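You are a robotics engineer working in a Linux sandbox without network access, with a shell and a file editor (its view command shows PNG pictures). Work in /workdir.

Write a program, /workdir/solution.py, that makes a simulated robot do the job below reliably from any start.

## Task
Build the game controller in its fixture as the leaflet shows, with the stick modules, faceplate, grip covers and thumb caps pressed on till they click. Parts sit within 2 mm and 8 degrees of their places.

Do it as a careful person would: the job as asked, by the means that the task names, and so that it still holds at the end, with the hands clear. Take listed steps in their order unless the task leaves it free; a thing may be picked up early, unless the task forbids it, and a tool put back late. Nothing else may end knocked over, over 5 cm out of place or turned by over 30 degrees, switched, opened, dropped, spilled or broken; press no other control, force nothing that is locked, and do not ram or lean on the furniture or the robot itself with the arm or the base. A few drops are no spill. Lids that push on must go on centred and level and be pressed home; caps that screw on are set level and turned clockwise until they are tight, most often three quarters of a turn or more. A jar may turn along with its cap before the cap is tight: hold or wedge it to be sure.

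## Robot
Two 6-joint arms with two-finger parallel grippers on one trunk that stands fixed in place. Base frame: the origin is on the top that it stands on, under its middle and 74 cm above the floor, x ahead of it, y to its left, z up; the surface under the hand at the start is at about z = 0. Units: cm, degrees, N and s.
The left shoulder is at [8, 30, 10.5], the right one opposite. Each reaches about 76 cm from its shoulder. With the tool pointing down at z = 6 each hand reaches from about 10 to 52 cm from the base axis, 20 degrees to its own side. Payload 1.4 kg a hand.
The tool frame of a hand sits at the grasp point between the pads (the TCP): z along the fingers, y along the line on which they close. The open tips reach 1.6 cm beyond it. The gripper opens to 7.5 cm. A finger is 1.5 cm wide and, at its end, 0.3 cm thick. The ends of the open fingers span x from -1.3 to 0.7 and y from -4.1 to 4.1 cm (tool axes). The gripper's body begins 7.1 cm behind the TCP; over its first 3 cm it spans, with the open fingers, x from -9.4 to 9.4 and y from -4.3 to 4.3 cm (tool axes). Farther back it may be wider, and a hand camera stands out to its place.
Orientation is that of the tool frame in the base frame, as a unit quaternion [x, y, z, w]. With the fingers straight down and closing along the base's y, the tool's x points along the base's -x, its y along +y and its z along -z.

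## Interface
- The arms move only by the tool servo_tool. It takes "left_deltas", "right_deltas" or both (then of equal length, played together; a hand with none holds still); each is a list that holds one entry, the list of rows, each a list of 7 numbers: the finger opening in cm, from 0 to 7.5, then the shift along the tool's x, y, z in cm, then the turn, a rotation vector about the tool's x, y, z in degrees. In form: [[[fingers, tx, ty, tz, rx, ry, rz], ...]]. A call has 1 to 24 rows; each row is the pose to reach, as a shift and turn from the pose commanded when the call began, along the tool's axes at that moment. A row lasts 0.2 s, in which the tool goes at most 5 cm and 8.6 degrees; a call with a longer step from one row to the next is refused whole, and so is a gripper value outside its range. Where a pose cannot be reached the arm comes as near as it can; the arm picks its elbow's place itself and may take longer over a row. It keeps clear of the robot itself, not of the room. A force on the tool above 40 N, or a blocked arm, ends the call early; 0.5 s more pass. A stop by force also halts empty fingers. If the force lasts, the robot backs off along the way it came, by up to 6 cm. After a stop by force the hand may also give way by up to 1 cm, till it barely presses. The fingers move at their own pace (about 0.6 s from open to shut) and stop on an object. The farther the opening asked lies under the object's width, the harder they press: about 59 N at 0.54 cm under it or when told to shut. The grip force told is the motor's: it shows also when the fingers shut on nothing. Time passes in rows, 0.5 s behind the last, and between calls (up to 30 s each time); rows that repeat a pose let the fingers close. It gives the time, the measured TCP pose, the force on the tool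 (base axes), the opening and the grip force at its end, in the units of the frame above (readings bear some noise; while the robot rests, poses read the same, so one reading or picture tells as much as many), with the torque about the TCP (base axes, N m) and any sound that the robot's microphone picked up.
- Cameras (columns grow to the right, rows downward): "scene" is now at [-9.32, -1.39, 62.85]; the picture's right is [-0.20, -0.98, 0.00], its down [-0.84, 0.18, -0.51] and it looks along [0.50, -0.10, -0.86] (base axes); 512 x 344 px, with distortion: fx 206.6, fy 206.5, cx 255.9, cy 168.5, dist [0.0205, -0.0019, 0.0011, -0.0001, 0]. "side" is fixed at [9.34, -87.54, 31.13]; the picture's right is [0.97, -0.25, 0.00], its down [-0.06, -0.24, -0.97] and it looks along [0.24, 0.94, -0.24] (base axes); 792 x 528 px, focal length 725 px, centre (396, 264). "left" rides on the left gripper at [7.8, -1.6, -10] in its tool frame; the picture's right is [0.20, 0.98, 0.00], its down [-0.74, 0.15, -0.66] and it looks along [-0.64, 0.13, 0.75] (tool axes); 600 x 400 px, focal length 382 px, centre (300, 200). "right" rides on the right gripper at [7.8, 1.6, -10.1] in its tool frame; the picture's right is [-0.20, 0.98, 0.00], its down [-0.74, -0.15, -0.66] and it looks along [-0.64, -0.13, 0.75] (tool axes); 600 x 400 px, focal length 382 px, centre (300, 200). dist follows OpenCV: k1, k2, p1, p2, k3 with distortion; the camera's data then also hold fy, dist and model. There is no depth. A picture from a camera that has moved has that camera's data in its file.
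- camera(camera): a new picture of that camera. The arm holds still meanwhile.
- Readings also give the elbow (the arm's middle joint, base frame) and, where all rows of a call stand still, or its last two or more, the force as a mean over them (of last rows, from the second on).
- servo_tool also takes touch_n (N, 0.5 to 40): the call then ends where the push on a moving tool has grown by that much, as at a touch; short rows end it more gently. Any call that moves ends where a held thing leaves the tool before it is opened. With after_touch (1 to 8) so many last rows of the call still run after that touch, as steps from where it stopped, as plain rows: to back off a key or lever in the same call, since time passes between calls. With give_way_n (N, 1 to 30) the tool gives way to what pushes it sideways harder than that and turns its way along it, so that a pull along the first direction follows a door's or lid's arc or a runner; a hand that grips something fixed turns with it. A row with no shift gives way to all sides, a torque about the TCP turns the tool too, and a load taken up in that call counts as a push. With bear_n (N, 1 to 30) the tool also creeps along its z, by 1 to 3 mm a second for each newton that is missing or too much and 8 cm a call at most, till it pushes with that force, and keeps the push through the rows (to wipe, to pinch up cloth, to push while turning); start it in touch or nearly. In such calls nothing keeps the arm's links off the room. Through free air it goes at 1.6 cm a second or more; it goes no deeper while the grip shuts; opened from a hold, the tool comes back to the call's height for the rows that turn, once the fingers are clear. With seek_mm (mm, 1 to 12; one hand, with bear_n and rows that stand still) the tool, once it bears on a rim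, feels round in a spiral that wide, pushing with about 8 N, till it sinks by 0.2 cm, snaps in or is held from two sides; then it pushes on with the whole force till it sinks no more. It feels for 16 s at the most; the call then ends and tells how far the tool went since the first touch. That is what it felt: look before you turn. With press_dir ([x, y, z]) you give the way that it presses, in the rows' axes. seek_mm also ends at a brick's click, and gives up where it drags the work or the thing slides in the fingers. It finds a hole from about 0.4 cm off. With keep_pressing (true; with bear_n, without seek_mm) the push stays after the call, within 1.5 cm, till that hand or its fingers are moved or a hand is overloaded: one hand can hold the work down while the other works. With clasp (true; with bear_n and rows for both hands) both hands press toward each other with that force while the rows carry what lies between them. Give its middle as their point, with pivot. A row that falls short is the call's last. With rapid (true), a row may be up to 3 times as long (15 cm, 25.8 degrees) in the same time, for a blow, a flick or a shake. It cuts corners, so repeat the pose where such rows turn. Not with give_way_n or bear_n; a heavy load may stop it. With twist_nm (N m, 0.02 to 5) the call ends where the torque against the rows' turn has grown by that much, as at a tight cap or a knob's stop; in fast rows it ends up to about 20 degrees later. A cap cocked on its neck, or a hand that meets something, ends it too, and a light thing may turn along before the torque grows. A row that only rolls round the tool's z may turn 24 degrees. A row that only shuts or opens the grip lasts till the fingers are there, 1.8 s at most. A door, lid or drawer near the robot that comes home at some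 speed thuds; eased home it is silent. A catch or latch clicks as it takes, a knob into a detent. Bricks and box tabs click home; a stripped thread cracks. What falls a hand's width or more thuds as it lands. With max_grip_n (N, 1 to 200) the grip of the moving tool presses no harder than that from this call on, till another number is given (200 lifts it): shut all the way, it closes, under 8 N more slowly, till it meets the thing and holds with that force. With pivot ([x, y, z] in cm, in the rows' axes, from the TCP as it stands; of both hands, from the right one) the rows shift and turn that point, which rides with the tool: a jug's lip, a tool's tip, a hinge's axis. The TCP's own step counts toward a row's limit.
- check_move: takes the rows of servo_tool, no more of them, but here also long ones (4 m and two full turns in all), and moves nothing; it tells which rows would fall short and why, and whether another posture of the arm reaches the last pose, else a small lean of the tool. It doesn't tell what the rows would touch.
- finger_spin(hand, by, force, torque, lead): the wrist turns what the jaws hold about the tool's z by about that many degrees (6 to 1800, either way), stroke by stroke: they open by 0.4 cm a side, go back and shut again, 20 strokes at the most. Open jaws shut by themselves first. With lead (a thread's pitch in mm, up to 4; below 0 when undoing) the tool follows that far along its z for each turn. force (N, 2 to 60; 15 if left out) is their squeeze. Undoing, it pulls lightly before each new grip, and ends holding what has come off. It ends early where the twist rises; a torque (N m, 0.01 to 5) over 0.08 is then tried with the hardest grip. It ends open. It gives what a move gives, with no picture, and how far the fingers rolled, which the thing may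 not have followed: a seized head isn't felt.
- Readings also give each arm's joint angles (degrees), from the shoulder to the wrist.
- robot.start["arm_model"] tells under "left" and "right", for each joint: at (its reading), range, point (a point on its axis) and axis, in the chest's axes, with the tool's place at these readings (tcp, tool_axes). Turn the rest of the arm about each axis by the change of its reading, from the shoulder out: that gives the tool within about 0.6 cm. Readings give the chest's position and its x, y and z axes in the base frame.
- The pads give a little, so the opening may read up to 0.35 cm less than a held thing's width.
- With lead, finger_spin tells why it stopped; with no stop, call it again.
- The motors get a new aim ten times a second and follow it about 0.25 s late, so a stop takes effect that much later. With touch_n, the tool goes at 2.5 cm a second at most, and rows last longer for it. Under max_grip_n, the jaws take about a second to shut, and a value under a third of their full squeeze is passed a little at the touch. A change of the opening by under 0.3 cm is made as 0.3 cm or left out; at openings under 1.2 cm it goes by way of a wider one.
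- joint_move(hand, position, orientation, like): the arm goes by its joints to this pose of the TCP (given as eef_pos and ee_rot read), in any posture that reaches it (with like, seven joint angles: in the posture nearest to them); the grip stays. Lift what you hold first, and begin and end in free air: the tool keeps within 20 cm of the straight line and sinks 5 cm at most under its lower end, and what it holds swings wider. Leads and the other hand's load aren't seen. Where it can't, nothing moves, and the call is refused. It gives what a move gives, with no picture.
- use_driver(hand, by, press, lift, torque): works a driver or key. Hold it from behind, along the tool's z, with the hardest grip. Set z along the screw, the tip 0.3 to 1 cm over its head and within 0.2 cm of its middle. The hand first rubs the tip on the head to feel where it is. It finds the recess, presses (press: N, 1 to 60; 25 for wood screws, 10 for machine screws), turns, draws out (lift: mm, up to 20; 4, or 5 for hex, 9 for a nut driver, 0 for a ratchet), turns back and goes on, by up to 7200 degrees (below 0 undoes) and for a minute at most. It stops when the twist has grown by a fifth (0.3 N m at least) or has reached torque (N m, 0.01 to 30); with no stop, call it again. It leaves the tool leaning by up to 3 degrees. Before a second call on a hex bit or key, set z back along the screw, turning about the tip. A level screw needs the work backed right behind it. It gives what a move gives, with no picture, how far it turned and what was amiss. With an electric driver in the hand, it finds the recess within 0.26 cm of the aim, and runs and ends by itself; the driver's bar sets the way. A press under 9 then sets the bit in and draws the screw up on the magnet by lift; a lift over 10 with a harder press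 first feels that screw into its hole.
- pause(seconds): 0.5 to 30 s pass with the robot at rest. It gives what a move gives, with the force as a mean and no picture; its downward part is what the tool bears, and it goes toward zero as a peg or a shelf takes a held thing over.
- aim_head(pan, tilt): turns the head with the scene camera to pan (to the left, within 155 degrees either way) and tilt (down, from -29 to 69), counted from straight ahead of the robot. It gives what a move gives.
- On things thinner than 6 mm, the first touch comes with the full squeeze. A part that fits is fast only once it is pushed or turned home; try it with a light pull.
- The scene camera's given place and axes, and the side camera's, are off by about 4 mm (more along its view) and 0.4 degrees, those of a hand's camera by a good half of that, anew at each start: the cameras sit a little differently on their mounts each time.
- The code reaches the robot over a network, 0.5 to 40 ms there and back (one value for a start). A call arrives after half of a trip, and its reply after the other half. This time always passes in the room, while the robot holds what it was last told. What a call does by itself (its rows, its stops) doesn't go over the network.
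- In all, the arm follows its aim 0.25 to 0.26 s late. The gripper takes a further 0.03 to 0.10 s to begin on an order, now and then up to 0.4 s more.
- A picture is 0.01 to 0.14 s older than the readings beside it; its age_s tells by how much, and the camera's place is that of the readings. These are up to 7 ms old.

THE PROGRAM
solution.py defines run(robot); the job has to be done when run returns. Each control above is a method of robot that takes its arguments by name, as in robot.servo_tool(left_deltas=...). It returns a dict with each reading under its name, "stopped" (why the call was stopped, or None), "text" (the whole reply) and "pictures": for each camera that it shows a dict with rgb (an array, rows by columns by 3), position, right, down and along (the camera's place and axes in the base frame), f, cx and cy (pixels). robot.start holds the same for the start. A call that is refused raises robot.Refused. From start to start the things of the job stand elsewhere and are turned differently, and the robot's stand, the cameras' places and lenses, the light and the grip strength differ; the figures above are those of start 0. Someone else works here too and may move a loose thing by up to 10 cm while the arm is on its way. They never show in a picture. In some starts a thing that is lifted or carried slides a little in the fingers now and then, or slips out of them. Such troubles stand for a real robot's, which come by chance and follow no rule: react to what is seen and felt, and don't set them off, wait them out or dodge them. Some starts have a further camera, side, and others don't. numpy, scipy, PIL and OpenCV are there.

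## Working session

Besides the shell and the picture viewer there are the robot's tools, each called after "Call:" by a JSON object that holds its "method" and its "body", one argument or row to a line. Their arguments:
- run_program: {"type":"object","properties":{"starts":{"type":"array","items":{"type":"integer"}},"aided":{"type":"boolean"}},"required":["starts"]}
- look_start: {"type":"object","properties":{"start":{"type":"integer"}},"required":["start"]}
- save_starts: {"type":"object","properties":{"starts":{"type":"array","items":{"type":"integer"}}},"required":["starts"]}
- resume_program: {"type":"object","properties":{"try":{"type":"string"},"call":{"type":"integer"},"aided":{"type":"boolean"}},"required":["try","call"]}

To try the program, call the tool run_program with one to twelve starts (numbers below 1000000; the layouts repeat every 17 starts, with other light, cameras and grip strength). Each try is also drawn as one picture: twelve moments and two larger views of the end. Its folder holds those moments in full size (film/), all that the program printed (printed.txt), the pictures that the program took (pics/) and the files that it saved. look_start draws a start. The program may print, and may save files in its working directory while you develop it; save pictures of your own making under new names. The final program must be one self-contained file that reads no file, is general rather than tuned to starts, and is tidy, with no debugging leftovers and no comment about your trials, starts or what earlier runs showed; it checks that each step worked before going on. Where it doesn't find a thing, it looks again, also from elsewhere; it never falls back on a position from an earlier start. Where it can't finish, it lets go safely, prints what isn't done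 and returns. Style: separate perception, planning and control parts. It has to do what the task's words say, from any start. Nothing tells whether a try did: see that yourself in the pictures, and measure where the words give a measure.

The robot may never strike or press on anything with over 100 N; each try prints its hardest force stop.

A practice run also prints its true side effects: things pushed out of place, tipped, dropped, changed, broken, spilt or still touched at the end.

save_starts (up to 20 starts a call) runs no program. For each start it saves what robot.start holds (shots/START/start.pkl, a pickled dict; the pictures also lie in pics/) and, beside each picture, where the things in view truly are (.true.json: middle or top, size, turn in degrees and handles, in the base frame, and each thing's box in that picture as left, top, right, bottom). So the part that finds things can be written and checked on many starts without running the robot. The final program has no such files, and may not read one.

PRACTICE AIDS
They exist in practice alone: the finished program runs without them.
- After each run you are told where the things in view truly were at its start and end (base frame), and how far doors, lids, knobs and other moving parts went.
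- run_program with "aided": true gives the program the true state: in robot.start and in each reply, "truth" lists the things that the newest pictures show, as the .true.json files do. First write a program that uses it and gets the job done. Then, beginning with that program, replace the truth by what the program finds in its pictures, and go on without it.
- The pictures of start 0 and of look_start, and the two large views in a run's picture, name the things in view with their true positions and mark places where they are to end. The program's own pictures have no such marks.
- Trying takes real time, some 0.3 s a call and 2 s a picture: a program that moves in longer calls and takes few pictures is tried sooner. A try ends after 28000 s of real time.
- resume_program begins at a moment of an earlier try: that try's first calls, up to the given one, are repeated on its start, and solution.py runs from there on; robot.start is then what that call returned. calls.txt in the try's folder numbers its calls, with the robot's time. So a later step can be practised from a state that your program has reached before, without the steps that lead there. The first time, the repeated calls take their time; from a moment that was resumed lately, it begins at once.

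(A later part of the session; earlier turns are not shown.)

```bash
cd /workdir; cat src/25_parts.py src/30_fitting.py
```

```text
class Shape:
    """A kind of part. Its frame lies under it, with the fixture's axes once the part is seated.

    It looks the same after each of its turns. A pinch is (x, y, direction, width, heights, handicap):
    where the fingers may close across it. A soft part is squeezed to a share of its width. A plain
    part looks the same upside down, and is taken to stand upright.
    """

    def __init__(self, name, mesh, symmetry, pinches, stand=0.0, squeeze=1.0, plain=False):
        self.name, self.mesh, self.pinches, self.stand, self.squeeze = name, mesh, pinches, stand, squeeze
        self.turns = np.array([flat(yaw=yaw) for yaw in range(0, 360, 360 // symmetry)])
        self.round, self.plain = symmetry > 4, plain
        volumes = np.linalg.det(mesh.triangles)
        self.middle = volumes @ mesh.triangles.sum(1) / 4 / volumes.sum()
        self.extent = np.ptp(mesh.points, axis=0)
        self.size = self.extent.max()
        hull = ConvexHull(mesh.points)
        self.hull = mesh.points[hull.vertices]
        self.rests = [flat(*-self.middle[:2])] + self.lying(self.firm_ups(hull.equations))
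        areas = np.linalg.norm(np.cross(*np.moveaxis(mesh.triangles[:, 1:] - mesh.triangles[:, :1], 1, 0)), axis=1)
        paints, which = np.unique(mesh.colours, axis=0, return_inverse=True)
        self.paints = paints[np.bincount(which.ravel(), areas) > 0.01 * areas.sum()]

    def lying(self, ups):
        """Poses on a table, with the middle over the origin, that turn these directions upward, without repeats."""
        chosen, poses = [np.array([0.0, 0.0, 1.0])], []
        for up in (up for up in ups if up[2] > -0.1 or not self.plain):
            if (self.turns[:, :3, :3] @ up @ np.transpose(chosen)).max() < (0.995 if self.size > 10 else 0.96):
                turn = pose(rotation=Rotation.align_vectors([(0, 0, 1)], [up])[0].as_matrix())
                poses.append(flat(*-apply(turn, self.middle)[:2], -lowest(turn, self.hull)) @ turn)
                chosen.append(up)
        return poses

    def firm_ups(self, planes):
        """The directions that point up when the part lies firmly on a plane of its hull, unlike each other."""
        depths = -(planes[:, :3] @ self.middle + planes[:, 3])
        ups = [np.array([0.0, 0.0, 1.0])]
        for depth, up in zip(np.sort(depths), -planes[np.argsort(depths), :3]):
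            firm = (planes[:, :3] @ (self.middle - depth * up) + planes[:, 3] < 1e-4).all()
            if firm and (self.turns[:, :3, :3] @ up @ np.transpose(ups)).max() < 0.9 and depth < depths.min() + 1.2:
                ups.append(up)
        return ups

    @cached_property
    def tumbles(self):
        """Poses in which the part may lean on something."""
        tilts = (8, 17, 28) if self.size > 10 else (20, 45, 68, 90, 115, 140, 165)
        return self.rests[:1] + self.lying([rot((0, 0, side)) @ rot((0, tilt, 0))[:, 2] for tilt in tilts for side in range(0, 360, 30)])


def turned_apart(shape, one, other):
    """The angle between two poses of a shape, but for its symmetry."""
    if shape.round:
        return tilt_of(inv(one) @ other)
    traces = np.einsum("ij,kji->k", (inv(one) @ other)[:3, :3], shape.turns[:, :3, :3])
    return np.arccos(np.clip((traces.max() - 1) / 2, -1, 1)) / DEG


def face_button(name, colour):
    return Shape(name + " face button", button_mesh(colour), 24, [(0, 0, 0, 1.07, (0.6, 0.9, 1.2, 1.35), 0)], plain=True)


def stick_module(name, colour):
    return Shape(name + " stick module", module_mesh(colour), 1,
                 [(0.13, 0, 0, 1.58, (0.8, 0.95, 1.1), 0), (0, -0.02, 90, 1.88, (1.15, 1.25), 1.5)]
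                 + [(0, 0, direction, 0.39, (1.9, 2.1), 12) for direction in range(0, 180, 30)])


def thumb_cap(name, colour):
    return Shape(name + " thumb cap", cap_mesh(colour), 24, [(0, 0, 0, 1.77, (1.3, 1.45), 0)], squeeze=0.89)


def grip_cover(name, side):
    mesh = cover_mesh() if side > 0 else cover_mesh().mirrored()
    return Shape(name + " grip cover", mesh, 1, [(-0.05, 0.15 * side, 0, 3.75, (0.7, 0.9, 1.1), 0),
                                                 (0.2, 0.1 * side, 90 - 7 * side, 3.2, (0.7, 0.9, 1.1), 3)])


MOTOR = Shape("rumble motor", motor_mesh(), 1, [(0, 0, 90, 1.6, (0.7, 0.9, 1.0, 1.1), 0), (-0.3, 0, 0, 2.09, (0.9, 1.0, 1.1), 3)])
BATTERY = Shape("battery pack", battery_mesh(), 2, [(0, 0, 90, 4.6, (0.45, 0.55, 0.65), 0), (0, 0, 0, 3.0, (0.45, 0.55, 0.65), 0)], plain=True)
SHOULDER = Shape("shoulder button", shoulder_mesh(), 1,
                 [(0.22, 0, 0, 1.33, (0.7, 0.9, 1.0, 1.1, 1.25), 0), (0.45, 0, 90, 2.42, (0.7, 0.9, 1.0, 1.1, 1.25), 3)], plain=True)
BOARD = Shape("circuit board", board_mesh(), 1,
              [(0, y, 0, 4.33, (0.02, 0.1), abs(y) / 2) for y in (0, -1.6, 1.6)] + [(1.68, 0, 0, 0.8, (0.65, 0.75), 3)], stand=0.9)
FACEPLATE = Shape("faceplate", faceplate_mesh(), 1, [(0, y, 0, 5.67, (0.9, 1.2, 1.5), abs(y) / 2) for y in (0, -2.5, 2.5)])
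PAD = Shape("direction pad", pad_mesh(), 4, [(0, 0, 0, 2.54, (1.6, 1.7), 0), (0, 0, 0, 0.87, (0.5, 0.8), 3)])
CENTRE = Shape("centre button", centre_mesh(), 2,
               [(0, 0, 0, 0.84, (0.6, 0.9, 1.1, 1.25), 0), (0, 0, 90, 1.74, (0.6, 0.9, 1.1, 1.25), 0.5)], plain=True)


class Step:
    """One part's way into its seat. Poses are given in the fixture's frame.

    From the entry height over the seat on, the part is guided. It may be let go from the release
    height; if it has none, it has to be pressed till it clicks. The pushes are points to press on.
    """

    def __init__(self, shape, seat, entry, release=None, pushes=None):
        self.shape, self.seat, self.entry = shape, seat, entry
        self.clicks, self.release = release is None, release or 0.0
        self.pushes = pushes or [(0, 0, shape.extent[2])]

    def nearest_seat(self, at):
        """Of the seat's turns that look alike, the one nearest to a pose."""
        seats = self.seat @ self.shape.turns
        return seats[np.argmax(np.einsum("kij,ij->k", seats[:, :3, :3], at[:3, :3]))]

    def offsets(self, at):
        """How far a pose is beside the seat, above it and turned from it."""
        off = inv(self.seat) @ at
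        return np.hypot(*off[:2, 3]), off[2, 3], turned_apart(self.shape, np.eye(4), off)

    def guides(self, at):
        """Whether a part in this pose would go home if pushed."""
        beside, above, turned = self.offsets(at)
        return beside < 0.25 and -0.3 < above < self.entry + (0.1 if self.clicks else -0.05) and turned < (12 if self.clicks else 30)

    def holds(self, at):
        """Whether a part in this pose is home."""
        beside, above, turned = self.offsets(at)
        return beside < 0.2 and abs(above) < 0.25 and turned < 8


def leaflet():
    """The steps in the leaflet's order."""
    board, plate = flat(1.56, 0, 2.56), flat(1.90, 0, 2.76)
    sides = (("orange", ORANGE, 1), ("purple", PURPLE, -1))
    sticks = {side: board @ flat(-0.819, 2.099 * side, 0.161) for side in (1, -1)}
    buttons = (("yellow", (180, 155, 34)), ("green", (40, 119, 58)), ("blue", (46, 93, 164)), ("red", (155, 50, 45)))
    sunk = 0.78
    return [
        *(Step(MOTOR, flat(-2.32, 6.49 * side, 2.257), 0.43, 0.1) for side in (1, -1)),
        Step(BATTERY, flat(1.341, 0, 1.547), 0.48, 0.25),
        *(Step(SHOULDER, flat(4.625, 3.996 * side, 2.019), 0.71, 0.2) for side in (1, -1)),
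        Step(BOARD, board, 1.03, 0.45, [(1.68, 0, 0.99)]),
        *(Step(stick_module(name, colour), sticks[side], 0.3) for name, colour, side in sides),
        *(Step(grip_cover(name, side), flat(-2.9, 6.3 * side, 2.75), 0.45) for name, side in (("left", 1), ("right", -1))),
        Step(FACEPLATE, plate, 0.45, pushes=[(0, y, 2.07) for y in (0, 3.5, -3.2)]),
        *(Step(face_button(*button), plate @ flat(x, y, sunk), 1.29, 0.6) for button, (x, y) in zip(buttons, circle(0.149, -5.308, 1.203, 4))),
        Step(CENTRE, plate @ flat(1.352, 0, sunk + 0.04), 1.25, 0.5),
        Step(PAD, plate @ flat(0.149, 5.308, sunk), 1.29, 0.3),
        *(Step(thumb_cap(name, colour), sticks[side] @ flat(z=1.5), 0.7) for name, colour, side in sides)]


STEPS = leaflet()
# =====================================================================================
# Perception, part 1: drawing meshes into a camera and fitting their edges to a picture
# =====================================================================================


class View:
    """A picture with its lens. Poses given to its methods lead from a mesh to the camera."""

    def __init__(self, picture):
        self.rgb = np.ascontiguousarray(picture["rgb"], np.uint8)
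        self.f = float(picture["f"])
        self.centre = np.array([picture["cx"], picture["cy"]], float) - 0.5
        self.height, self.width = self.rgb.shape[:2]
        self.smooth = cv2.GaussianBlur(self.rgb.astype(np.float32), (0, 0), 0.6)
        self.hidden = None

    def project(self, points):
        return points[..., :2] / np.maximum(points[..., 2:], 0.1) * self.f + self.centre

    def rays(self, pixels):
        xy = (np.asarray(pixels, float) - self.centre) / self.f
        return np.concatenate([xy, np.ones_like(xy[..., :1])], -1)

    def window(self, points, margin):
        pixels = self.project(points)
        low = np.clip(np.floor(pixels.min(0)) - margin, 0, (self.width, self.height))
        high = np.clip(np.ceil(pixels.max(0)) + margin + 1, 0, (self.width, self.height))
        return (*low.astype(int), *high.astype(int))


def expand(first, counts):
    """For runs of consecutive integers: which run each member is of, and its value."""
    run = np.repeat(np.arange(len(counts)), counts)
    return run, np.arange(len(run)) + (first - np.cumsum(counts) + counts)[run]


class Drawing:
    """Z-buffer of the items [(mesh, pose), ...] within a window of a view."""

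    def __init__(self, view, items, window, up):
        self.x0, self.y0, x1, y1 = window
        width, height = max(x1 - self.x0, 1), max(y1 - self.y0, 1)
        corners = np.concatenate([apply(at, mesh.triangles) for mesh, at in items])
        normals = np.concatenate([mesh.normals @ at[:3, :3].T for mesh, at in items])
        owners = np.concatenate([np.full(len(mesh.normals), k) for k, (mesh, _) in enumerate(items)])
        colours = np.concatenate([mesh.colours for mesh, _ in items])
        offset = (normals * corners[:, 0]).sum(1)
        pixels = view.project(corners) - (self.x0, self.y0)
        low, high = pixels.min(1), pixels.max(1)
        keep = ((offset < -1e-4) & (corners[..., 2].min(1) > 0.5) & (high >= 0).all(1)
                & (low <= (width - 1, height - 1)).all(1))
        pixels, normals, offset = pixels[keep], normals[keep], offset[keep]
        slope = normals[:, :2] / (view.f * offset[:, None])
        planes = np.c_[slope, normals[:, 2] / offset + slope @ ((self.x0, self.y0) - view.centre)]
        top = np.maximum(np.ceil(low[keep, 1]), 0).astype(int)
        bottom = np.minimum(np.floor(high[keep, 1]), height - 1).astype(int)
        of_row, y = expand(top, np.maximum(bottom - top + 1, 0))
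        a, b = pixels[of_row], np.roll(pixels, -1, 1)[of_row]
        share = (y[:, None] - a[..., 1]) / (b[..., 1] - a[..., 1] + 1e-12)
        x = a[..., 0] + share * (b[..., 0] - a[..., 0])
        crosses = (share >= 0) & (share <= 1)
        left = np.clip(np.ceil(np.where(crosses, x, 1e6).min(1)), 0, width).astype(int)
        right = np.clip(np.floor(np.where(crosses, x, -1e6).max(1)), -1, width - 1).astype(int)
        span, x = expand(left, np.maximum(right - left + 1, 0))
        nearness = (planes[of_row, 1] * y + planes[of_row, 2])[span] + planes[of_row, 0][span] * x
        buffer = np.zeros(width * height, np.int64)
        np.maximum.at(buffer, (y * width)[span] + x, ((nearness * 1e8).astype(np.int64) << 16) + of_row[span] + 1)
        self.face = (buffer & 0xFFFF).reshape(height, width)
        self.planes = np.vstack([np.zeros(3), planes])
        self.owners = np.r_[-1, owners[keep]]
        self.normals = np.vstack([up, normals])
        self.paints = np.vstack([np.zeros(3), colours[keep]])
        self.mirrors = (self.paints == POLISHED).all(1) & (self.normals @ up < 0.5)
        self.paints[self.mirrors] = MIRRORED_TABLE
        self.shades = 0.7 + 0.3 * np.maximum(self.normals @ up, -0.5)

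    def faces_at(self, pixels):
        height, width = self.face.shape
        x = np.clip(np.rint(pixels[..., 0]).astype(int) - self.x0, 0, width - 1)
        y = np.clip(np.rint(pixels[..., 1]).astype(int) - self.y0, 0, height - 1)
        return self.face[y, x]

    def depth(self, faces, pixels):
        plane = self.planes[faces]
        nearness = (plane[..., :2] * (pixels - (self.x0, self.y0))).sum(-1) + plane[..., 2]
        return 1 / np.maximum(nearness, 1e-4)


class Edges:
    """Points on a mesh's visible edges, with the places where the picture has such an edge."""

    def __init__(self, view, mesh, at, others, up, ground, spacing=3.0, drawing=None):
        self.view = view
        eye = inv(at)[:3, 3]
        facing = (mesh.edge_normals * (eye - mesh.edges[:, :1])).sum(2) > 0
        sharp = (mesh.edge_normals[:, 0] * mesh.edge_normals[:, 1]).sum(1) < 0.8
        ends = apply(at, mesh.edges)
        which = np.flatnonzero(((facing[:, 0] != facing[:, 1]) | facing[:, 0] & sharp) & (ends[..., 2].min(1) > 1))
        ends = view.project(ends[which])
        along = ends[:, 1] - ends[:, 0]
        length = np.linalg.norm(along, axis=1)
        counts = np.where(length > 1, np.maximum(np.rint(length / spacing), 1), 0).astype(int)
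        run, k = expand(np.zeros(len(counts), int), counts)
        self.edge, self.share = which[run], ((k + 0.5) / counts[run])[:, None]
        self.weight = np.minimum(length[run] / counts[run] / spacing, 1)
        self.points = mesh.edges[self.edge, 0] * (1 - self.share) + mesh.edges[self.edge, 1] * self.share
        self.normal = (unit(along) @ np.array([[0.0, 1.0], [-1.0, 0.0]]))[run]
        self.pixels = view.project(apply(at, self.points))
        self._keep(((self.pixels > 2) & (self.pixels < (view.width - 3, view.height - 3))).all(1))
        if view.hidden is not None:
            self._keep(~view.hidden[self.pixels[:, 1].astype(int), self.pixels[:, 0].astype(int)])
        self.contrast = np.zeros((len(self.edge), 3))
        self.outline = np.zeros(len(self.edge), bool)
        if not len(self.edge):
            return
        placed = apply(at, self.points)
        drawing = drawing or Drawing(view, [(mesh, at)] + list(others), view.window(placed, 5), up)
        offsets = np.array([-2.4, -1.0, 0.0, 1.0, 2.4])
        faces = drawing.faces_at(self.pixels[:, None] + offsets[:, None] * self.normal[:, None])
        gap = drawing.depth(faces, self.pixels[:, None]) - placed[:, 2:]
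        owners = drawing.owners[faces]
        paints = np.where(owners[..., None] < 0, ground, drawing.paints[faces])
        colours = paints * drawing.shades[faces][..., None]
        self.contrast = colours[:, 3] - colours[:, 1]
        self.outline = (owners[:, 1] == 0) != (owners[:, 3] == 0)
        strength = np.abs(self.contrast).max(1)
        crowding = np.maximum(np.abs(colours[:, 0] - colours[:, 1]), np.abs(colours[:, 4] - colours[:, 3])).max(1)
        self.weight *= np.where(crowding > 0.5 * strength, 0.3, 1.0)
        rounded = ~sharp[self.edge] & (gap[:, 1:4].max(1) > 0.1) & (gap[:, 1:4].min(1) > -0.7)
        covered = (gap[:, 1:4] < -0.04).any(1) & ~rounded | ((gap < -0.3) & (owners > 0)).any(1)
        self._keep(~covered & ((strength > 2) | self.outline))

    def _keep(self, chosen):
        for name in ("edge", "share", "weight", "points", "normal", "pixels", "contrast", "outline"):
            if hasattr(self, name):
                setattr(self, name, getattr(self, name)[chosen])

    def responses(self, reach):
        """How much the picture looks like the expected edge, each pixel along the normals."""
        across = np.arange(-reach - 2, reach + 3)[:, None] * self.normal[:, None] + self.pixels[:, None]
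        along = self.normal[:, None, ::-1] * (1.2, -1.2)
        profile = sum(cv2.remap(self.view.smooth, (across + k * along).astype(np.float32), None,
                                cv2.INTER_LINEAR, borderMode=cv2.BORDER_REPLICATE) for k in (-1, 0, 1)) / 3
        change = profile[:, 2:] - profile[:, :-2]
        light = change.mean(2)
        level = profile[:, 1:-1] + 4
        tint = change - level * (light / level.mean(2))[..., None]
        wanted_light = self.contrast.mean(1)
        wanted_tint = self.contrast - wanted_light[:, None]
        coloured = np.linalg.norm(wanted_tint, axis=1) > 12
        certain = np.where(coloured, np.abs(wanted_light) > 45, np.abs(wanted_light) > 4)
        light = light * np.where(wanted_light < 0, -1, 1)[:, None]
        light = np.where(light > 0, light, -light * np.where(certain, 0.25, 1.0)[:, None])
        agreeing = ((change - change.mean(2, keepdims=True)) * unit(wanted_tint)[:, None]).sum(2)
        hue = np.linalg.norm(tint, axis=2)
        response = np.where(coloured[:, None], np.hypot(np.maximum(agreeing, 0), 0.6 * light), light)
        response *= np.where(coloured[:, None] & (agreeing < 0) & (hue > 4), 0.3, 1.0)
        if self.view.hidden is not None:
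            x = np.clip(across[:, 1:-1, 0], 0, self.view.width - 1).astype(int)
            y = np.clip(across[:, 1:-1, 1], 0, self.view.height - 1).astype(int)
            response[self.view.hidden[y, x]] = 0
        return response

    def search(self, reach):
        """Keeps the three best edge places within reach of each point."""
        response = self.responses(reach)
        before, middle, after = response[:, :-2], response[:, 1:-1], response[:, 2:]
        peak = np.where((middle >= before) & (middle > after), middle, 0)
        best = np.argsort(-peak, 1)[:, :3]
        fine = 0.5 * (after - before) / np.maximum(2 * middle - before - after, 1e-6)
        self.found = best - reach + np.clip(np.take_along_axis(fine, best, 1), -0.5, 0.5)
        strength = np.take_along_axis(peak, best, 1)
        self.trust = strength ** 2 / (strength ** 2 + 25) * np.sqrt(strength / np.maximum(strength[:, :1], 1e-6))

    def residuals(self, at, scale):
        """Pixel distances to the likeliest edge places, their weights, and their slopes by position."""
        placed = apply(at, self.points)
        moved = ((self.view.project(placed) - self.pixels) * self.normal).sum(1)
        distance = moved[:, None] - self.found
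        belief = self.trust / (1 + (distance / scale) ** 2) ** 2
        rows, best = np.arange(len(moved)), belief.argmax(1)
        depth = np.maximum(placed[:, 2:], 0.1)
        slope = np.c_[self.normal, -(self.normal * placed[:, :2] / depth).sum(1)] * self.view.f / depth
        return distance[rows, best], belief[rows, best] * self.weight, slope @ at[:3, :3]

    def equations(self, at, scale):
        """Normal equations for a twist in the mesh's frame."""
        distance, weight, slope = self.residuals(at, scale)
        jacobian = np.c_[slope, np.cross(self.points, slope) * DEG]
        return (jacobian.T * weight) @ jacobian, (jacobian.T * weight) @ distance

    def support(self, at):
        """Share of the expected edges that the picture shows in place."""
        return self.residuals(at, 1.5)[1].sum() / max(self.weight.sum(), 1e-6)


def weakened(information, pull, doubt):
    """Normal equations after adding an error of this covariance to what they measure."""
    keep = np.linalg.inv(np.eye(6) + information @ doubt)
    return keep @ information, keep @ pull


class Fit:
    """The pose of a mesh in a camera's frame that best lays its edges on the picture's."""

    FINE = ((6, 3, 2), (3, 1.5, 1))
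    ROUGH = ((12, 6, 3), *FINE)
    WIDE = ((20, 10, 5), *ROUGH)
    PIXEL_NOISE, SHAPE_NOISE = 0.8, 0.02

    def __init__(self, view, mesh, expected, covariance, others=(), stages=FINE, at=None):
        """Others, as [(mesh, pose), ...], stand still in the camera's frame."""
        self.at = expected if at is None else at
        prior, self.information, self.support = np.linalg.inv(covariance), np.zeros((6, 6)), 0.0
        spacing = 4.0 if mesh.size > 10 else 2.0
        ray = np.r_[inv(expected)[:3, 3], 0, 0, 0] * self.SHAPE_NOISE / mesh.size
        doubt = np.outer(ray, ray) + spread(0.005, 0.005, 0.005, *[self.SHAPE_NOISE / mesh.size / DEG] * 3)
        for reach, first, last in stages:
            self.edges = Edges(view, mesh, self.at, others, view.up, TABLE, spacing)
            if len(self.edges.edge) < 8:
                break
            self.edges.search(reach)
            for scale in np.geomspace(first, last, 4):
                terms = (term * spacing / 4 / self.PIXEL_NOISE ** 2 for term in self.edges.equations(self.at, scale))
                self.information, vector = weakened(*terms, doubt)
                away = twist_of(inv(expected) @ self.at)
                self.at = self.at @ step_of(-np.linalg.solve(self.information + prior, vector + prior @ away))
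            self.support = self.edges.support(self.at)
        self.covariance = np.linalg.inv(self.information + prior)
        self.pull = (self.information + prior) @ twist_of(inv(expected) @ self.at)
        self.length = self.edges.weight.sum() * spacing


def aimed(view, at, shift):
    """The pose after turning the camera so that the mesh moves by these pixels."""
    old = unit(at[:3, 3])
    new = unit(view.rays(view.project(at[:3, 3]) + shift))
    return pose(rotation=rot(np.cross(old, new) / DEG)) @ at


def peaks(score, count, apart):
    """Columns and rows of the highest separate peaks."""
    score, found = score.copy(), []
    for _ in range(count):
        row, column = np.unravel_index(score.argmax(), score.shape)
        found.append((column, row))
        score[max(row - apart, 0):row + apart + 1, max(column - apart, 0):column + apart + 1] = -np.inf
    return np.array(found)


def likely_shifts(view, mesh, at, up, reach, count, scale=3):
    """Pixel shifts at which a drawing of the mesh looks most like the picture."""
    drawing = Drawing(view, [(mesh, at)], (0, 0, view.width, view.height), up)
    drawn = drawing.face > 0
    painted = np.where(drawn[..., None], (drawing.paints * drawing.shades[:, None])[drawing.face], TABLE)
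    seen = np.ones(drawn.shape) if view.hidden is None else ~view.hidden

    def small(image):
        return cv2.resize(image.astype(np.float32), None, fx=1 / scale, fy=1 / scale, interpolation=cv2.INTER_AREA)

    def features(image, mask):
        light = np.log(image + 10)
        feature = np.dstack([light.mean(2), 1.5 * (light[..., 2] - light[..., 0])])
        weight = mask[..., None]
        local = cv2.GaussianBlur(feature * weight, (0, 0), 8) / (cv2.GaussianBlur(mask, (0, 0), 8)[..., None] + 1e-3)
        return np.clip(feature - local, -0.5, 0.5) * weight

    margin = reach // scale
    picture = cv2.copyMakeBorder(features(small(view.smooth), small(seen)), *[margin] * 4, cv2.BORDER_CONSTANT)
    pattern = features(small(painted), small(cv2.dilate(drawn.astype(np.uint8), np.ones((15, 15)))))
    return (peaks(cv2.matchTemplate(picture, pattern, cv2.TM_CCORR), count, 3) - margin) * scale
```

```bash
cd /workdir; cat src/40_chain.py src/45_eyes.py src/47_world.py
```

```text
# =====================================================================================
# Perception, part 2: the arm's kinematics, and how the true arm differs from its readings
# =====================================================================================

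JOINTS = [0, 1, 3, 4, 5, 6]


def turns(axis, angles):
    """Rotation matrices about one axis."""
    cross, angles = skew(axis), np.asarray(angles)[..., None, None] * DEG
    return np.eye(3) + np.sin(angles) * cross + (1 - np.cos(angles)) * (cross @ cross)


def bearing(vectors):
    """Angle of vectors in the arm's plane, from straight up toward straight ahead."""
    return np.arctan2(vectors[..., 0], vectors[..., 2]) / DEG


class Chain:
    """A turning base, three pitch joints, a wrist and a roll. Works on stacks of poses."""

    def __init__(self, model, chest):
        self.low, self.high = np.array(model["range"], float)[JOINTS].T
        self.zero = np.array(model["at"], float)[JOINTS]
        self.points = apply(chest, np.array(model["point"], float)[JOINTS])
        self.axes = unit(np.array(model["axis"], float)[JOINTS]) @ chest[:3, :3].T
        self.tool = chest @ pose(model["tcp"], Rotation.from_matrix(np.array(model["tool_axes"]).T).as_matrix())
        square = self.zero * (0, 1, 1, 1, 0, 0) + (0, 0, 0, 0, 90, 0)
        self.tool, self.points, self.axes = self.forward(square)
        self.zero = square
        self.wrist = self.points[5] + self.axes[5] * (self.axes[5] @ (self.points[4] - self.points[5]))
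        self.upper, self.lower = np.diff(self.points[1:4], axis=0)
        self.straight = -wrap(bearing(self.lower) - bearing(self.upper))
        self.low[2] = self.zero[2] + self.straight + 17

    def forward(self, q):
        """The tool's pose, and a point and the direction of each joint's axis."""
        change = np.asarray(q, float) - self.zero
        stack = change.shape[:-1]
        turn, shift = np.broadcast_to(np.eye(3), stack + (3, 3)), np.zeros(stack + (3,))
        points, axes = np.zeros(stack + (6, 3)), np.zeros(stack + (6, 3))
        for k in range(6):
            points[..., k, :], axes[..., k, :] = turn @ self.points[k] + shift, turn @ self.axes[k]
            turn = turn @ turns(self.axes[k], change[..., k])
            shift = points[..., k, :] - turn @ self.points[k]
        tool = np.zeros(stack + (4, 4))
        tool[..., :3, :3], tool[..., :3, 3], tool[..., 3, 3] = turn @ self.tool[:3, :3], turn @ self.tool[:3, 3] + shift, 1
        return tool, points, axes

    def jacobian(self, q, point=None):
        """Shift of a point that rides with the tool, and turn, for a degree of each joint."""
        tool, points, axes = self.forward(q)
        point = tool[:3, 3] if point is None else point
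        return np.vstack([np.cross(axes, point - points).T * DEG, axes.T])

    def inverse(self, tools):
        """Joint angles with the elbow up. They lie outside their ranges for poses that can't be reached."""
        motion = tools @ inv(self.tool)
        wrist = motion[..., :3, :3] @ self.wrist + motion[..., :3, 3] - self.points[0]
        base = np.arctan2(wrist[..., 1], wrist[..., 0]) / DEG * self.axes[0, 2]
        back = turns(self.axes[0], -base)
        wrist, turn = (back @ wrist[..., None])[..., 0] + self.points[0], back @ motion[..., :3, :3]
        pointing = turn @ self.axes[5]
        swing = np.arcsin(np.clip(pointing[..., 1] * np.cross(self.axes[4], self.axes[5])[1], -1, 1)) / DEG
        pitch = wrap(bearing(pointing) - bearing(self.axes[5]))
        rest = turns(self.axes[4], -swing) @ turns(self.axes[1], -pitch) @ turn @ self.axes[4]
        roll = np.arctan2(rest @ np.cross(self.axes[5], self.axes[4]), rest @ self.axes[4]) / DEG
        reach = wrist - turns(self.axes[1], pitch) @ (self.wrist - self.points[3]) - self.points[1]
        a, b, c = np.hypot(*self.upper[::2]), np.hypot(*self.lower[::2]), np.hypot(reach[..., 0], reach[..., 2])
        bend = np.arccos(np.clip((c ** 2 - a ** 2 - b ** 2) / (2 * a * b), -1, 1))
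        shoulder = bearing(reach) - np.arctan2(b * np.sin(bend), a + b * np.cos(bend)) / DEG - bearing(self.upper)
        elbow = bend / DEG + self.straight
        return self.zero + np.stack([base, shoulder, elbow, pitch - shoulder - elbow, swing, roll], -1)

    def joints_of(self, reply, side):
        """Joint angles that agree with both the rounded joint readings and the finer pose readings."""
        q = np.array(reply[side + "_joint angles"], float)[JOINTS]
        jacobian, weight = self.jacobian(q), np.repeat([0.012, 0.06], 3) ** -2.0
        error = offset_between(self.forward(q)[0], read_pose(reply, side))
        return q + np.linalg.solve((jacobian.T * weight) @ jacobian + np.eye(6) / 0.03 ** 2, (jacobian.T * weight) @ error)


def read_pose(reply, side):
    return pose(reply[side + "_eef_pos"], Rotation.from_quat(reply[side + "_ee_rot"]).as_matrix())


def camera_pose(picture):
    axes = np.array([picture["right"], picture["down"], picture["along"]], float).T
    return pose(picture["position"], Rotation.from_matrix(axes).as_matrix())


def offset_between(start, end):
    """Shift and turn, in the outer axes, from one pose to another."""
    return np.r_[end[:3, 3] - start[:3, 3], rotvec(end[:3, :3] @ start[:3, :3].T)]


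class Calibration:
    """Turns joint readings into the true poses of tool and camera, learnt from sightings."""

    BACKLASH = np.array([0.18, 0.06, 0.04, 0.06, 0.10, 0.09])
    BACKLASH_WIDTH = np.array([0.2, 0.6, 0.5, 0.4, 0.4, 0.4])
    BASE, ZEROS, SAG, MOUNT = slice(0, 6), slice(6, 12), slice(12, 18), slice(18, 24)
    USUAL = np.r_[np.zeros(12), 0, 0.05, 0, 0.6, 0.9, 0, np.zeros(6)]
    SPREAD = np.r_[2, 2, 0.6, 1, 1.5, 1, np.full(6, 2.0), 0, 0.03, 0.08, 0.25, 0.15, 0, 0.04, 0.04, 0.04, 0.2, 0.2, 0.2]
    NOISE = np.array([0.04, 0.04, 0.03, 0.11, 0.11, 0.11])

    def __init__(self, chain, mount):
        self.chain, self.mount = chain, mount
        self.values = self.USUAL.copy()
        self.sightings, self.table_tone = [], None

    def weight_torques(self, q):
        tool, points, axes = self.chain.forward(q)
        middles = (points[..., 1:4, :] + points[..., 2:5, :]) / 2
        hand = tool[..., :3, :3] @ (-4.5, 0, -10) + tool[..., :3, 3]
        torques = np.zeros(np.shape(q))
        for carriers, newtons, centre in ((2, 12, middles[..., 0, :]), (3, 10, middles[..., 1, :]),
                                          (4, 4.5, middles[..., 2, :]), (6, 9, hand)):
            lever = (centre[..., None, :] - points) / 100
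            torque = newtons * (lever[..., 0] * axes[..., 1] - lever[..., 1] * axes[..., 0])
            torques[..., :carriers] += torque[..., :carriers]
        return torques

    def base(self, values):
        foot = pose(self.chain.points[0])
        return foot @ step_of(values[self.BASE]) @ inv(foot)

    def tool(self, q, strain=0.0, values=None):
        """True tool pose at these readings; strain is by how much the aim lies beyond them."""
        values = self.values if values is None else values
        slack = self.BACKLASH * np.tanh(strain / self.BACKLASH_WIDTH)
        true = q + values[self.ZEROS] + values[self.SAG] * self.weight_torques(q) - slack
        return self.base(values) @ self.chain.forward(true)[0]

    def camera(self, values=None):
        """The camera's pose in the tool frame."""
        return self.mount @ step_of((self.values if values is None else values)[self.MOUNT])

    def joints(self, tools, margin=4.0):
        """Readings at which the tool truly has these poses, and whether they can be reached."""
        true = self.chain.inverse(inv(self.base(self.values)) @ tools)
        q = true - self.values[self.ZEROS] - self.values[self.SAG] * self.weight_torques(true)
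        return q, ((q > self.chain.low + margin) & (q < self.chain.high - margin)).all(-1)

    def nearest_joints(self, tool):
        """Readings for a pose, or for one as near to it, in height above all, as the joints allow."""
        q, reached = self.joints(tool, 2.0)
        if reached:
            return q
        bounds = self.chain.low + 2, self.chain.high - 2
        weights = (1, 1, 3, 0.1, 0.1, 0.1)
        return least_squares(lambda q: offset_between(self.tool(q), tool) * weights, np.clip(q, *bounds), bounds=bounds, max_nfev=20).x

    def learn(self, q, strain, camera, covariance):
        """Notes a true camera pose, with its covariance in the camera's own axes."""
        whitening = np.linalg.cholesky(np.linalg.inv(covariance + spread(*self.NOISE))).T
        self.sightings.append((q, strain, inv(camera), whitening))

    def solve(self):
        q, strain, seen, whitening = (np.array(column) for column in zip(*self.sightings))
        free = self.SPREAD > 0

        def values_of(x):
            values = self.USUAL.copy()
            values[free] += x * self.SPREAD[free]
            return values

        def residuals(x):
            values = values_of(x)
            error = seen @ self.tool(q, strain, values) @ self.camera(values)
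            error = np.c_[error[:, :3, 3], rotvec(error[:, :3, :3])]
            return np.r_[(whitening @ error[..., None]).ravel(), x]

        start = (self.values - self.USUAL)[free] / self.SPREAD[free]
        self.values = values_of(least_squares(residuals, start, loss="soft_l1", f_scale=2.0, max_nfev=12).x)
# =====================================================================================
# Perception, part 3: what the cameras tell about the hand and the fixture
# =====================================================================================

CAMERA_DOUBT = spread(0.08, 0.08, 0.08, 0.15, 0.15, 0.15)
BODY_ROW = 350
TRAY_TINT = (0.12, 0.015)
BARE_TABLE, BARE_TRAY = 1, 2


def disc(radius):
    return cv2.getStructuringElement(cv2.MORPH_ELLIPSE, (2 * radius + 1,) * 2)


def grown(mask, pixels):
    return cv2.dilate(mask.astype(np.uint8), disc(pixels)) > 0


def tones_of(rgb):
    """Logarithmic brightness, redness and blueness."""
    light = np.log(np.asarray(rgb, np.float32) + 4)
    return np.stack([light.mean(-1), light[..., 0] - light[..., 1], light[..., 2] - light[..., 1]], -1)


class PlacedView(View):
    """A picture whose camera has a known pose, and sees the bare table in a known tone."""

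    camera = table_tone = None

    @property
    def up(self):
        return self.camera[2, :3]

    def sample(self, image, points):
        """An image's values at points of the world, and whether the picture shows these."""
        local = apply(inv(self.camera), points)
        pixels = np.rint(self.project(local)).astype(int)
        x, y = np.clip(pixels[..., 0], 0, self.width - 1), np.clip(pixels[..., 1], 0, self.height - 1)
        return image[y, x], (local[..., 2] > 2) & (x == pixels[..., 0]) & (y == pixels[..., 1]) & ~self.hidden[y, x]

    def point_at(self, pixels, height):
        """Where the rays through these pixels come down to a height."""
        rays = self.rays(pixels) @ self.camera[:3, :3].T
        return self.camera[:3, 3] + rays * ((height - self.camera[2, 3]) / np.minimum(rays[..., 2], -1e-3))[..., None]

    @cached_property
    def tones(self):
        """Each pixel's tones, relative to the table's."""
        tones = tones_of(cv2.GaussianBlur(self.smooth, (0, 0), 0.7)) - self.table_tone
        plain = (surfaces_of(tones) > 0) & ~self.hidden
        if plain.sum() > 3000:
            tones[..., 0] -= np.median(tones[plain, 0])
        total, weight = (cv2.GaussianBlur(layer[::8, ::8], (0, 0), 4) for layer in (tones[..., 0] * plain, plain.astype(np.float32)))
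        tones[..., 0] -= 0.7 * cv2.resize(total / (weight + 0.05), (self.width, self.height))
        return tones

    @cached_property
    def surfaces(self):
        return surfaces_of(self.tones)

    @cached_property
    def busy(self):
        """Pixels that are neither table nor tray. Grey parts look like a tray, but lie close between edges."""
        light = np.ascontiguousarray(self.tones[..., 0])
        slope = np.hypot(cv2.Sobel(light, -1, 1, 0), cv2.Sobel(light, -1, 0, 1)) / 8
        marked = (self.surfaces == 0) | (slope > max(0.02, 4 * np.median(slope)))
        between = cv2.morphologyEx(marked.astype(np.uint8), cv2.MORPH_CLOSE, disc(int(0.35 * self.f / self.camera[2, 3])))
        return (between > 0) & (self.surfaces != BARE_TABLE)

    def quality(self, points):
        """How steeply and closely the camera looks at points, from 0 to 1."""
        return looks_from(self.camera[:3, 3] - points)


def looks_from(offsets):
    distance = np.linalg.norm(offsets, axis=-1)
    return np.clip((offsets[..., 2] / distance - 0.35) / 0.3, 0, 1) * np.clip((55 - distance) / 18, 0, 1)


def surfaces_of(tones):
    """Labels of the pixels that look like bare table or bare tray."""
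    table, tray = (np.hypot(tones[..., 1] - red, tones[..., 2] - blue) for red, blue in ((0, 0), TRAY_TINT))
    lit = (tones[..., 0] > -1.25) & (tones[..., 0] < 0.55)
    return np.select([lit & (table < 0.06), lit & (tray < 0.045)], [BARE_TABLE, BARE_TRAY]).astype(np.uint8)


def measure_table_tone(views, fixture):
    """The tone in which a camera sees the table: that of the least red surface round the fixture."""
    x, y = np.mgrid[-20:20:0.5, -20:20:0.5]
    around = apply(fixture, np.dstack([x, y, 0 * x])[(np.abs(x) > 8) | (np.abs(y) > 11.5)])
    samples = [view.sample(cv2.GaussianBlur(view.smooth, (0, 0), 1), around) for view in views]
    tones = tones_of(np.concatenate([colours[shown] for colours, shown in samples]))
    return np.median(tones[np.abs(tones[:, 1] - np.percentile(tones[:, 1], 20)) < 0.05], 0)


class HeadView(PlacedView):
    """The head camera's picture without its distortion."""

    def __init__(self, picture):
        f, cx, cy = picture["f"], picture["cx"] - 0.5, picture["cy"] - 0.5
        lens, ideal = (np.array([[f, 0, cx], [0, fy, cy], [0, 0, 1]]) for fy in (picture.get("fy", f), f))
        bend = np.array(picture.get("dist", np.zeros(5)), float)
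        super().__init__({**picture, "rgb": cv2.undistort(np.ascontiguousarray(picture["rgb"], np.uint8), lens, bend, None, ideal)})
        self.camera, self.hidden = camera_pose(picture), self.rgb.max(2) == 0


class HandView(PlacedView):
    """A hand camera's picture, with the arm's state and the fingers masked out."""

    def __init__(self, picture, calibration, q, strain, width):
        super().__init__(picture)
        self.calibration, self.q, self.strain = calibration, q, strain
        self.fingers = fingers(width if width > 0.05 else -0.22)
        self.place()

    def place(self):
        """Takes over what the calibration knows by now."""
        self.mount, self.table_tone = self.calibration.camera(), self.calibration.table_tone
        self.tool = self.calibration.tool(self.q, self.strain)
        self.camera = self.tool @ self.mount
        covered = Drawing(self, [(self.fingers, inv(self.mount))], (0, 0, self.width, self.height), self.up).face > 0
        covered[BODY_ROW:] = True
        self.hidden = grown(covered, 4)


def measure_mount(views):
    """The camera's pose in the tool frame, from the fingers' outlines at several openings."""
    expected = inv(views[0].mount)
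    prior = np.linalg.inv(carried_doubt(inv(expected), spread(0.3, 0.3, 0.3, 0.03, 0.03, 0.03)))
    at = expected
    for view in views:
        view.hidden = np.zeros_like(view.hidden)
        view.hidden[290:] = True
    for reach, first, last in ((24, 16, 8), (12, 8, 4), (6, 3, 2), (3, 1.5, 1)):
        edges = [Edges(view, view.fingers, at, [], view.up, np.full(3, 130.0)) for view in views]
        for edge in edges:
            edge.search(reach)
        for scale in np.geomspace(first, last, 5):
            matrix, vector = map(sum, zip(*(edge.equations(at, scale) for edge in edges)))
            at = at @ step_of(-np.linalg.solve(matrix + prior, vector + prior @ twist_of(inv(expected) @ at)))
    return inv(at)


def spot_fixture(head):
    """How well the fixture matches the head camera's picture at its likeliest pose, and that pose."""
    cell, half = 0.5, 26
    x, y = np.mgrid[0:65:cell, -60:60:cell]
    above = head.sample(head.smooth, np.dstack([x, y, np.full_like(x, 1.8)]))[0]
    view = View({"rgb": np.zeros((8 * half, 8 * half, 3)), "f": 2000 / cell, "cx": 4 * half, "cy": 4 * half})
    overhead = pose((0, 0, 500), np.array([[0, 1, 0], [1, 0, 0], [0, 0, -1]]))

    def features(image):
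        light = np.log(image.astype(np.float32) + 10)
        return np.dstack([light.mean(2), 2 * (light[..., 2] - light[..., 0])])

    best = (-1.0, None)
    for yaw in range(-180, 180, 5):
        drawing = Drawing(view, [(FIXTURE, overhead @ flat(yaw=yaw))], (0, 0, 8 * half, 8 * half), overhead[:3, 2])
        painted = np.where(drawing.face[..., None] > 0, drawing.paints[drawing.face], TABLE)
        pattern = cv2.resize(painted, None, fx=0.25, fy=0.25, interpolation=cv2.INTER_AREA)
        _, score, _, (column, row) = cv2.minMaxLoc(cv2.matchTemplate(features(above), features(pattern), cv2.TM_CCOEFF_NORMED))
        if score > best[0]:
            best = (score, flat(x[row, 0] + (half - 0.5) * cell, y[0, column] + (half - 0.5) * cell, 0, yaw))
    return best


def search_fixture(view, fixture):
    """Fit of the bare fixture to a picture whose camera pose is known only roughly."""
    expected = inv(view.camera) @ fixture
    fits = [Fit(view, FIXTURE, aimed(view, expected, shift), spread(2, 2, 2, 6, 6, 6), stages=((20, 12, 6),) + Fit.ROUGH)
            for shift in likely_shifts(view, FIXTURE, expected, view.up, 120, 3)]
    best = max(fits, key=lambda fit: fit.support)
    return Fit(view, FIXTURE, best.at, spread(2, 2, 2, 6, 6, 6), stages=Fit.ROUGH)
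# =====================================================================================
# Perception, part 4: the map of the table
# =====================================================================================

CELL, CORNER, CELLS = 0.1, np.array([-15.0, -80.0]), (950, 1600)
COARSE = 5 * CELL
GROUND = np.dstack([*(np.mgrid[:CELLS[0] // 5, :CELLS[1] // 5] + 0.5) * COARSE + CORNER[:, None, None], np.zeros((190, 320))])
TALL = 60.0


def cells_of(points, size=CELL):
    index = ((points[..., :2] - CORNER) / size).astype(int)
    return tuple(np.clip(index[..., k], 0, round(CELLS[k] * CELL / size) - 1) for k in (0, 1))


def raise_to(heights, mesh, at):
    """Raises a height map to the top of a mesh."""
    above = 1000.0
    view = View({"rgb": np.zeros((1, 1, 3)), "f": above / CELL, "cx": 0.0, "cy": 0.0})
    rows, columns = cells_of(apply(at, mesh.points))
    x0, x1, y0, y1 = rows.min(), rows.max() + 1, columns.min(), columns.max() + 1
    camera = pose((*(CORNER + CELL * np.array([x0, y0])), above), np.array([[0, 1, 0], [1, 0, 0], [0, 0, -1]]))
    drawing = Drawing(view, [(mesh, inv(camera) @ at)], (0, 0, y1 - y0, x1 - x0), camera[2, :3])
    top = above - drawing.depth(drawing.face, np.dstack(np.mgrid[:x1 - x0, :y1 - y0][::-1]))
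    heights[x0:x1, y0:y1] = np.maximum(heights[x0:x1, y0:y1], top)


def opened(mask, cells):
    return cv2.morphologyEx(mask.astype(np.uint8), cv2.MORPH_OPEN, disc(cells)) > 0


def backdrop_heights(heads, fixture, bases):
    """Coarse heights of whatever is much larger than a part, from where the head can't see the table.

    Such things may rise steeply from their near edge, as the leaflets do, till the table shows behind
    them. Beyond the table's sides and far edge there may be walls.
    """
    bare = [opened(head.surfaces > 0, 1) for head in heads]

    def seen_through(height):
        return np.any([np.logical_and(*head.sample(mask, GROUND + (0, 0, height))) for head, mask in zip(heads, bare)], 0)

    known = seen_through(0)
    _, patches, stats, _ = cv2.connectedComponentsWithStats(opened(known, 3).astype(np.uint8))
    cells = cv2.findNonZero(((stats[patches, cv2.CC_STAT_AREA] > 400) & (patches > 0)).astype(np.uint8))
    table = cv2.fillConvexPoly(np.zeros(known.shape, np.uint8), cv2.convexHull(np.vstack([cells, cells * np.int32((1, 0))])), 1)
    known |= (np.abs(apply(inv(fixture), GROUND)[..., :2]) < (9, 12)).all(-1) | (GROUND[..., 0] < 2)
    for base in bases:
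        known |= np.linalg.norm(GROUND[..., :2] - base[:2], axis=-1) < 17
    large = cv2.morphologyEx((~known).astype(np.uint8), cv2.MORPH_OPEN, np.ones((21, 21)))
    run = np.zeros(large.shape)
    for row in range(1, len(run)):
        run[row] = large[row] * (run[row - 1] + COARSE)
    heights = np.minimum(2.0 * np.maximum(run - 0.5, 0), TALL)
    for height in range(30, 2, -1):
        heights = np.where(seen_through(height), np.minimum(heights, height), heights)
    return np.where(cv2.erode(table, disc(4)) > 0, heights, TALL).astype(np.float32)


class Thing:
    """A part with its pose, that pose's covariance in the part's own frame, and how well it matched."""

    def __init__(self, shape, at, doubt=None, score=0.0):
        self.shape, self.at, self.doubt, self.score = shape, at, doubt, score

    @property
    def middle(self):
        return apply(self.at, self.shape.middle)

    def keep_way_up(self, before):
        """For a plain part that has tipped over, takes that of its two like poses which is nearer to the one it had."""
        flip = pose(self.shape.middle, rot((180, 0, 0))) @ pose(-self.shape.middle)
        gain = turned_apart(self.shape, self.at, before) - turned_apart(self.shape, self.at @ flip, before)
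        if self.shape.plain and tilt_of(self.at) > 50 and gain > 45:
            self.at, self.doubt = self.at @ flip, carried_doubt(flip, self.doubt)


class World:
    """Where the things are, in a frame that is tied to the head's first sight of the fixture.

    Mounts are the heights of fixed things. Hints are poor matches, and mirages are matches that the hand did not find.
    """

    def __init__(self, fixture, backdrop, bases):
        self.fixture, self.backdrop, self.mounts = fixture, backdrop, np.zeros(CELLS, np.float32)
        raise_to(self.mounts, join(post(2.0, 0, TALL, STEEL), post(6.0, 0, 1.5, STEEL)), flat())
        for base in bases:
            raise_to(self.mounts, prism(rect(*both(3.8), *both(10.3)), 0, 0.6, STEEL), flat(*base[:2]))
        self.trays, self.loose, self.seated, self.hints, self.mirages = [], [], [], [], []

    def items(self, without=None):
        """Meshes and poses of the fixture and of all parts but one."""
        return [(FIXTURE, self.fixture)] + [(thing.shape.mesh, thing.at) for thing in self.seated + self.loose if thing is not without]

    def assembly(self):
        """The fixture with what is seated in it, as one mesh in its frame."""
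        return join(FIXTURE, *(thing.shape.mesh.moved(inv(self.fixture) @ thing.at) for thing in self.seated))

    def floors(self):
        """Height map of what a loose part can lie on."""
        heights = np.zeros(CELLS, np.float32)
        for mesh, at in [(TRAY, tray) for tray in self.trays] + self.items()[:1 + len(self.seated)]:
            raise_to(heights, mesh, at)
        return heights

    def heights(self, without=None):
        """Height map of everything but one thing. Before any part is found, one may lie anywhere."""
        heights = np.maximum(np.kron(self.backdrop, np.ones((5, 5), np.float32)), self.mounts)
        for mesh, at in [(TRAY, tray) for tray in self.trays] + self.items(without):
            raise_to(heights, mesh, at)
        return heights if self.loose or self.seated else np.maximum(heights, 2.6)

    def search_area(self, arms):
        """Points 2 cm apart on the table around the fixture, within reach of an arm."""
        points = GROUND[::4, ::4][self.backdrop[::4, ::4] == 0]
        reach = np.min([np.linalg.norm(points[:, :2] - arm.chain.points[0, :2], axis=1) for arm in arms], 0)
        return points[(reach > 6) & (reach < 66) & (points[:, 0] > 3) & (np.linalg.norm(points - self.fixture[:3, 3], axis=1) < 48)]
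```

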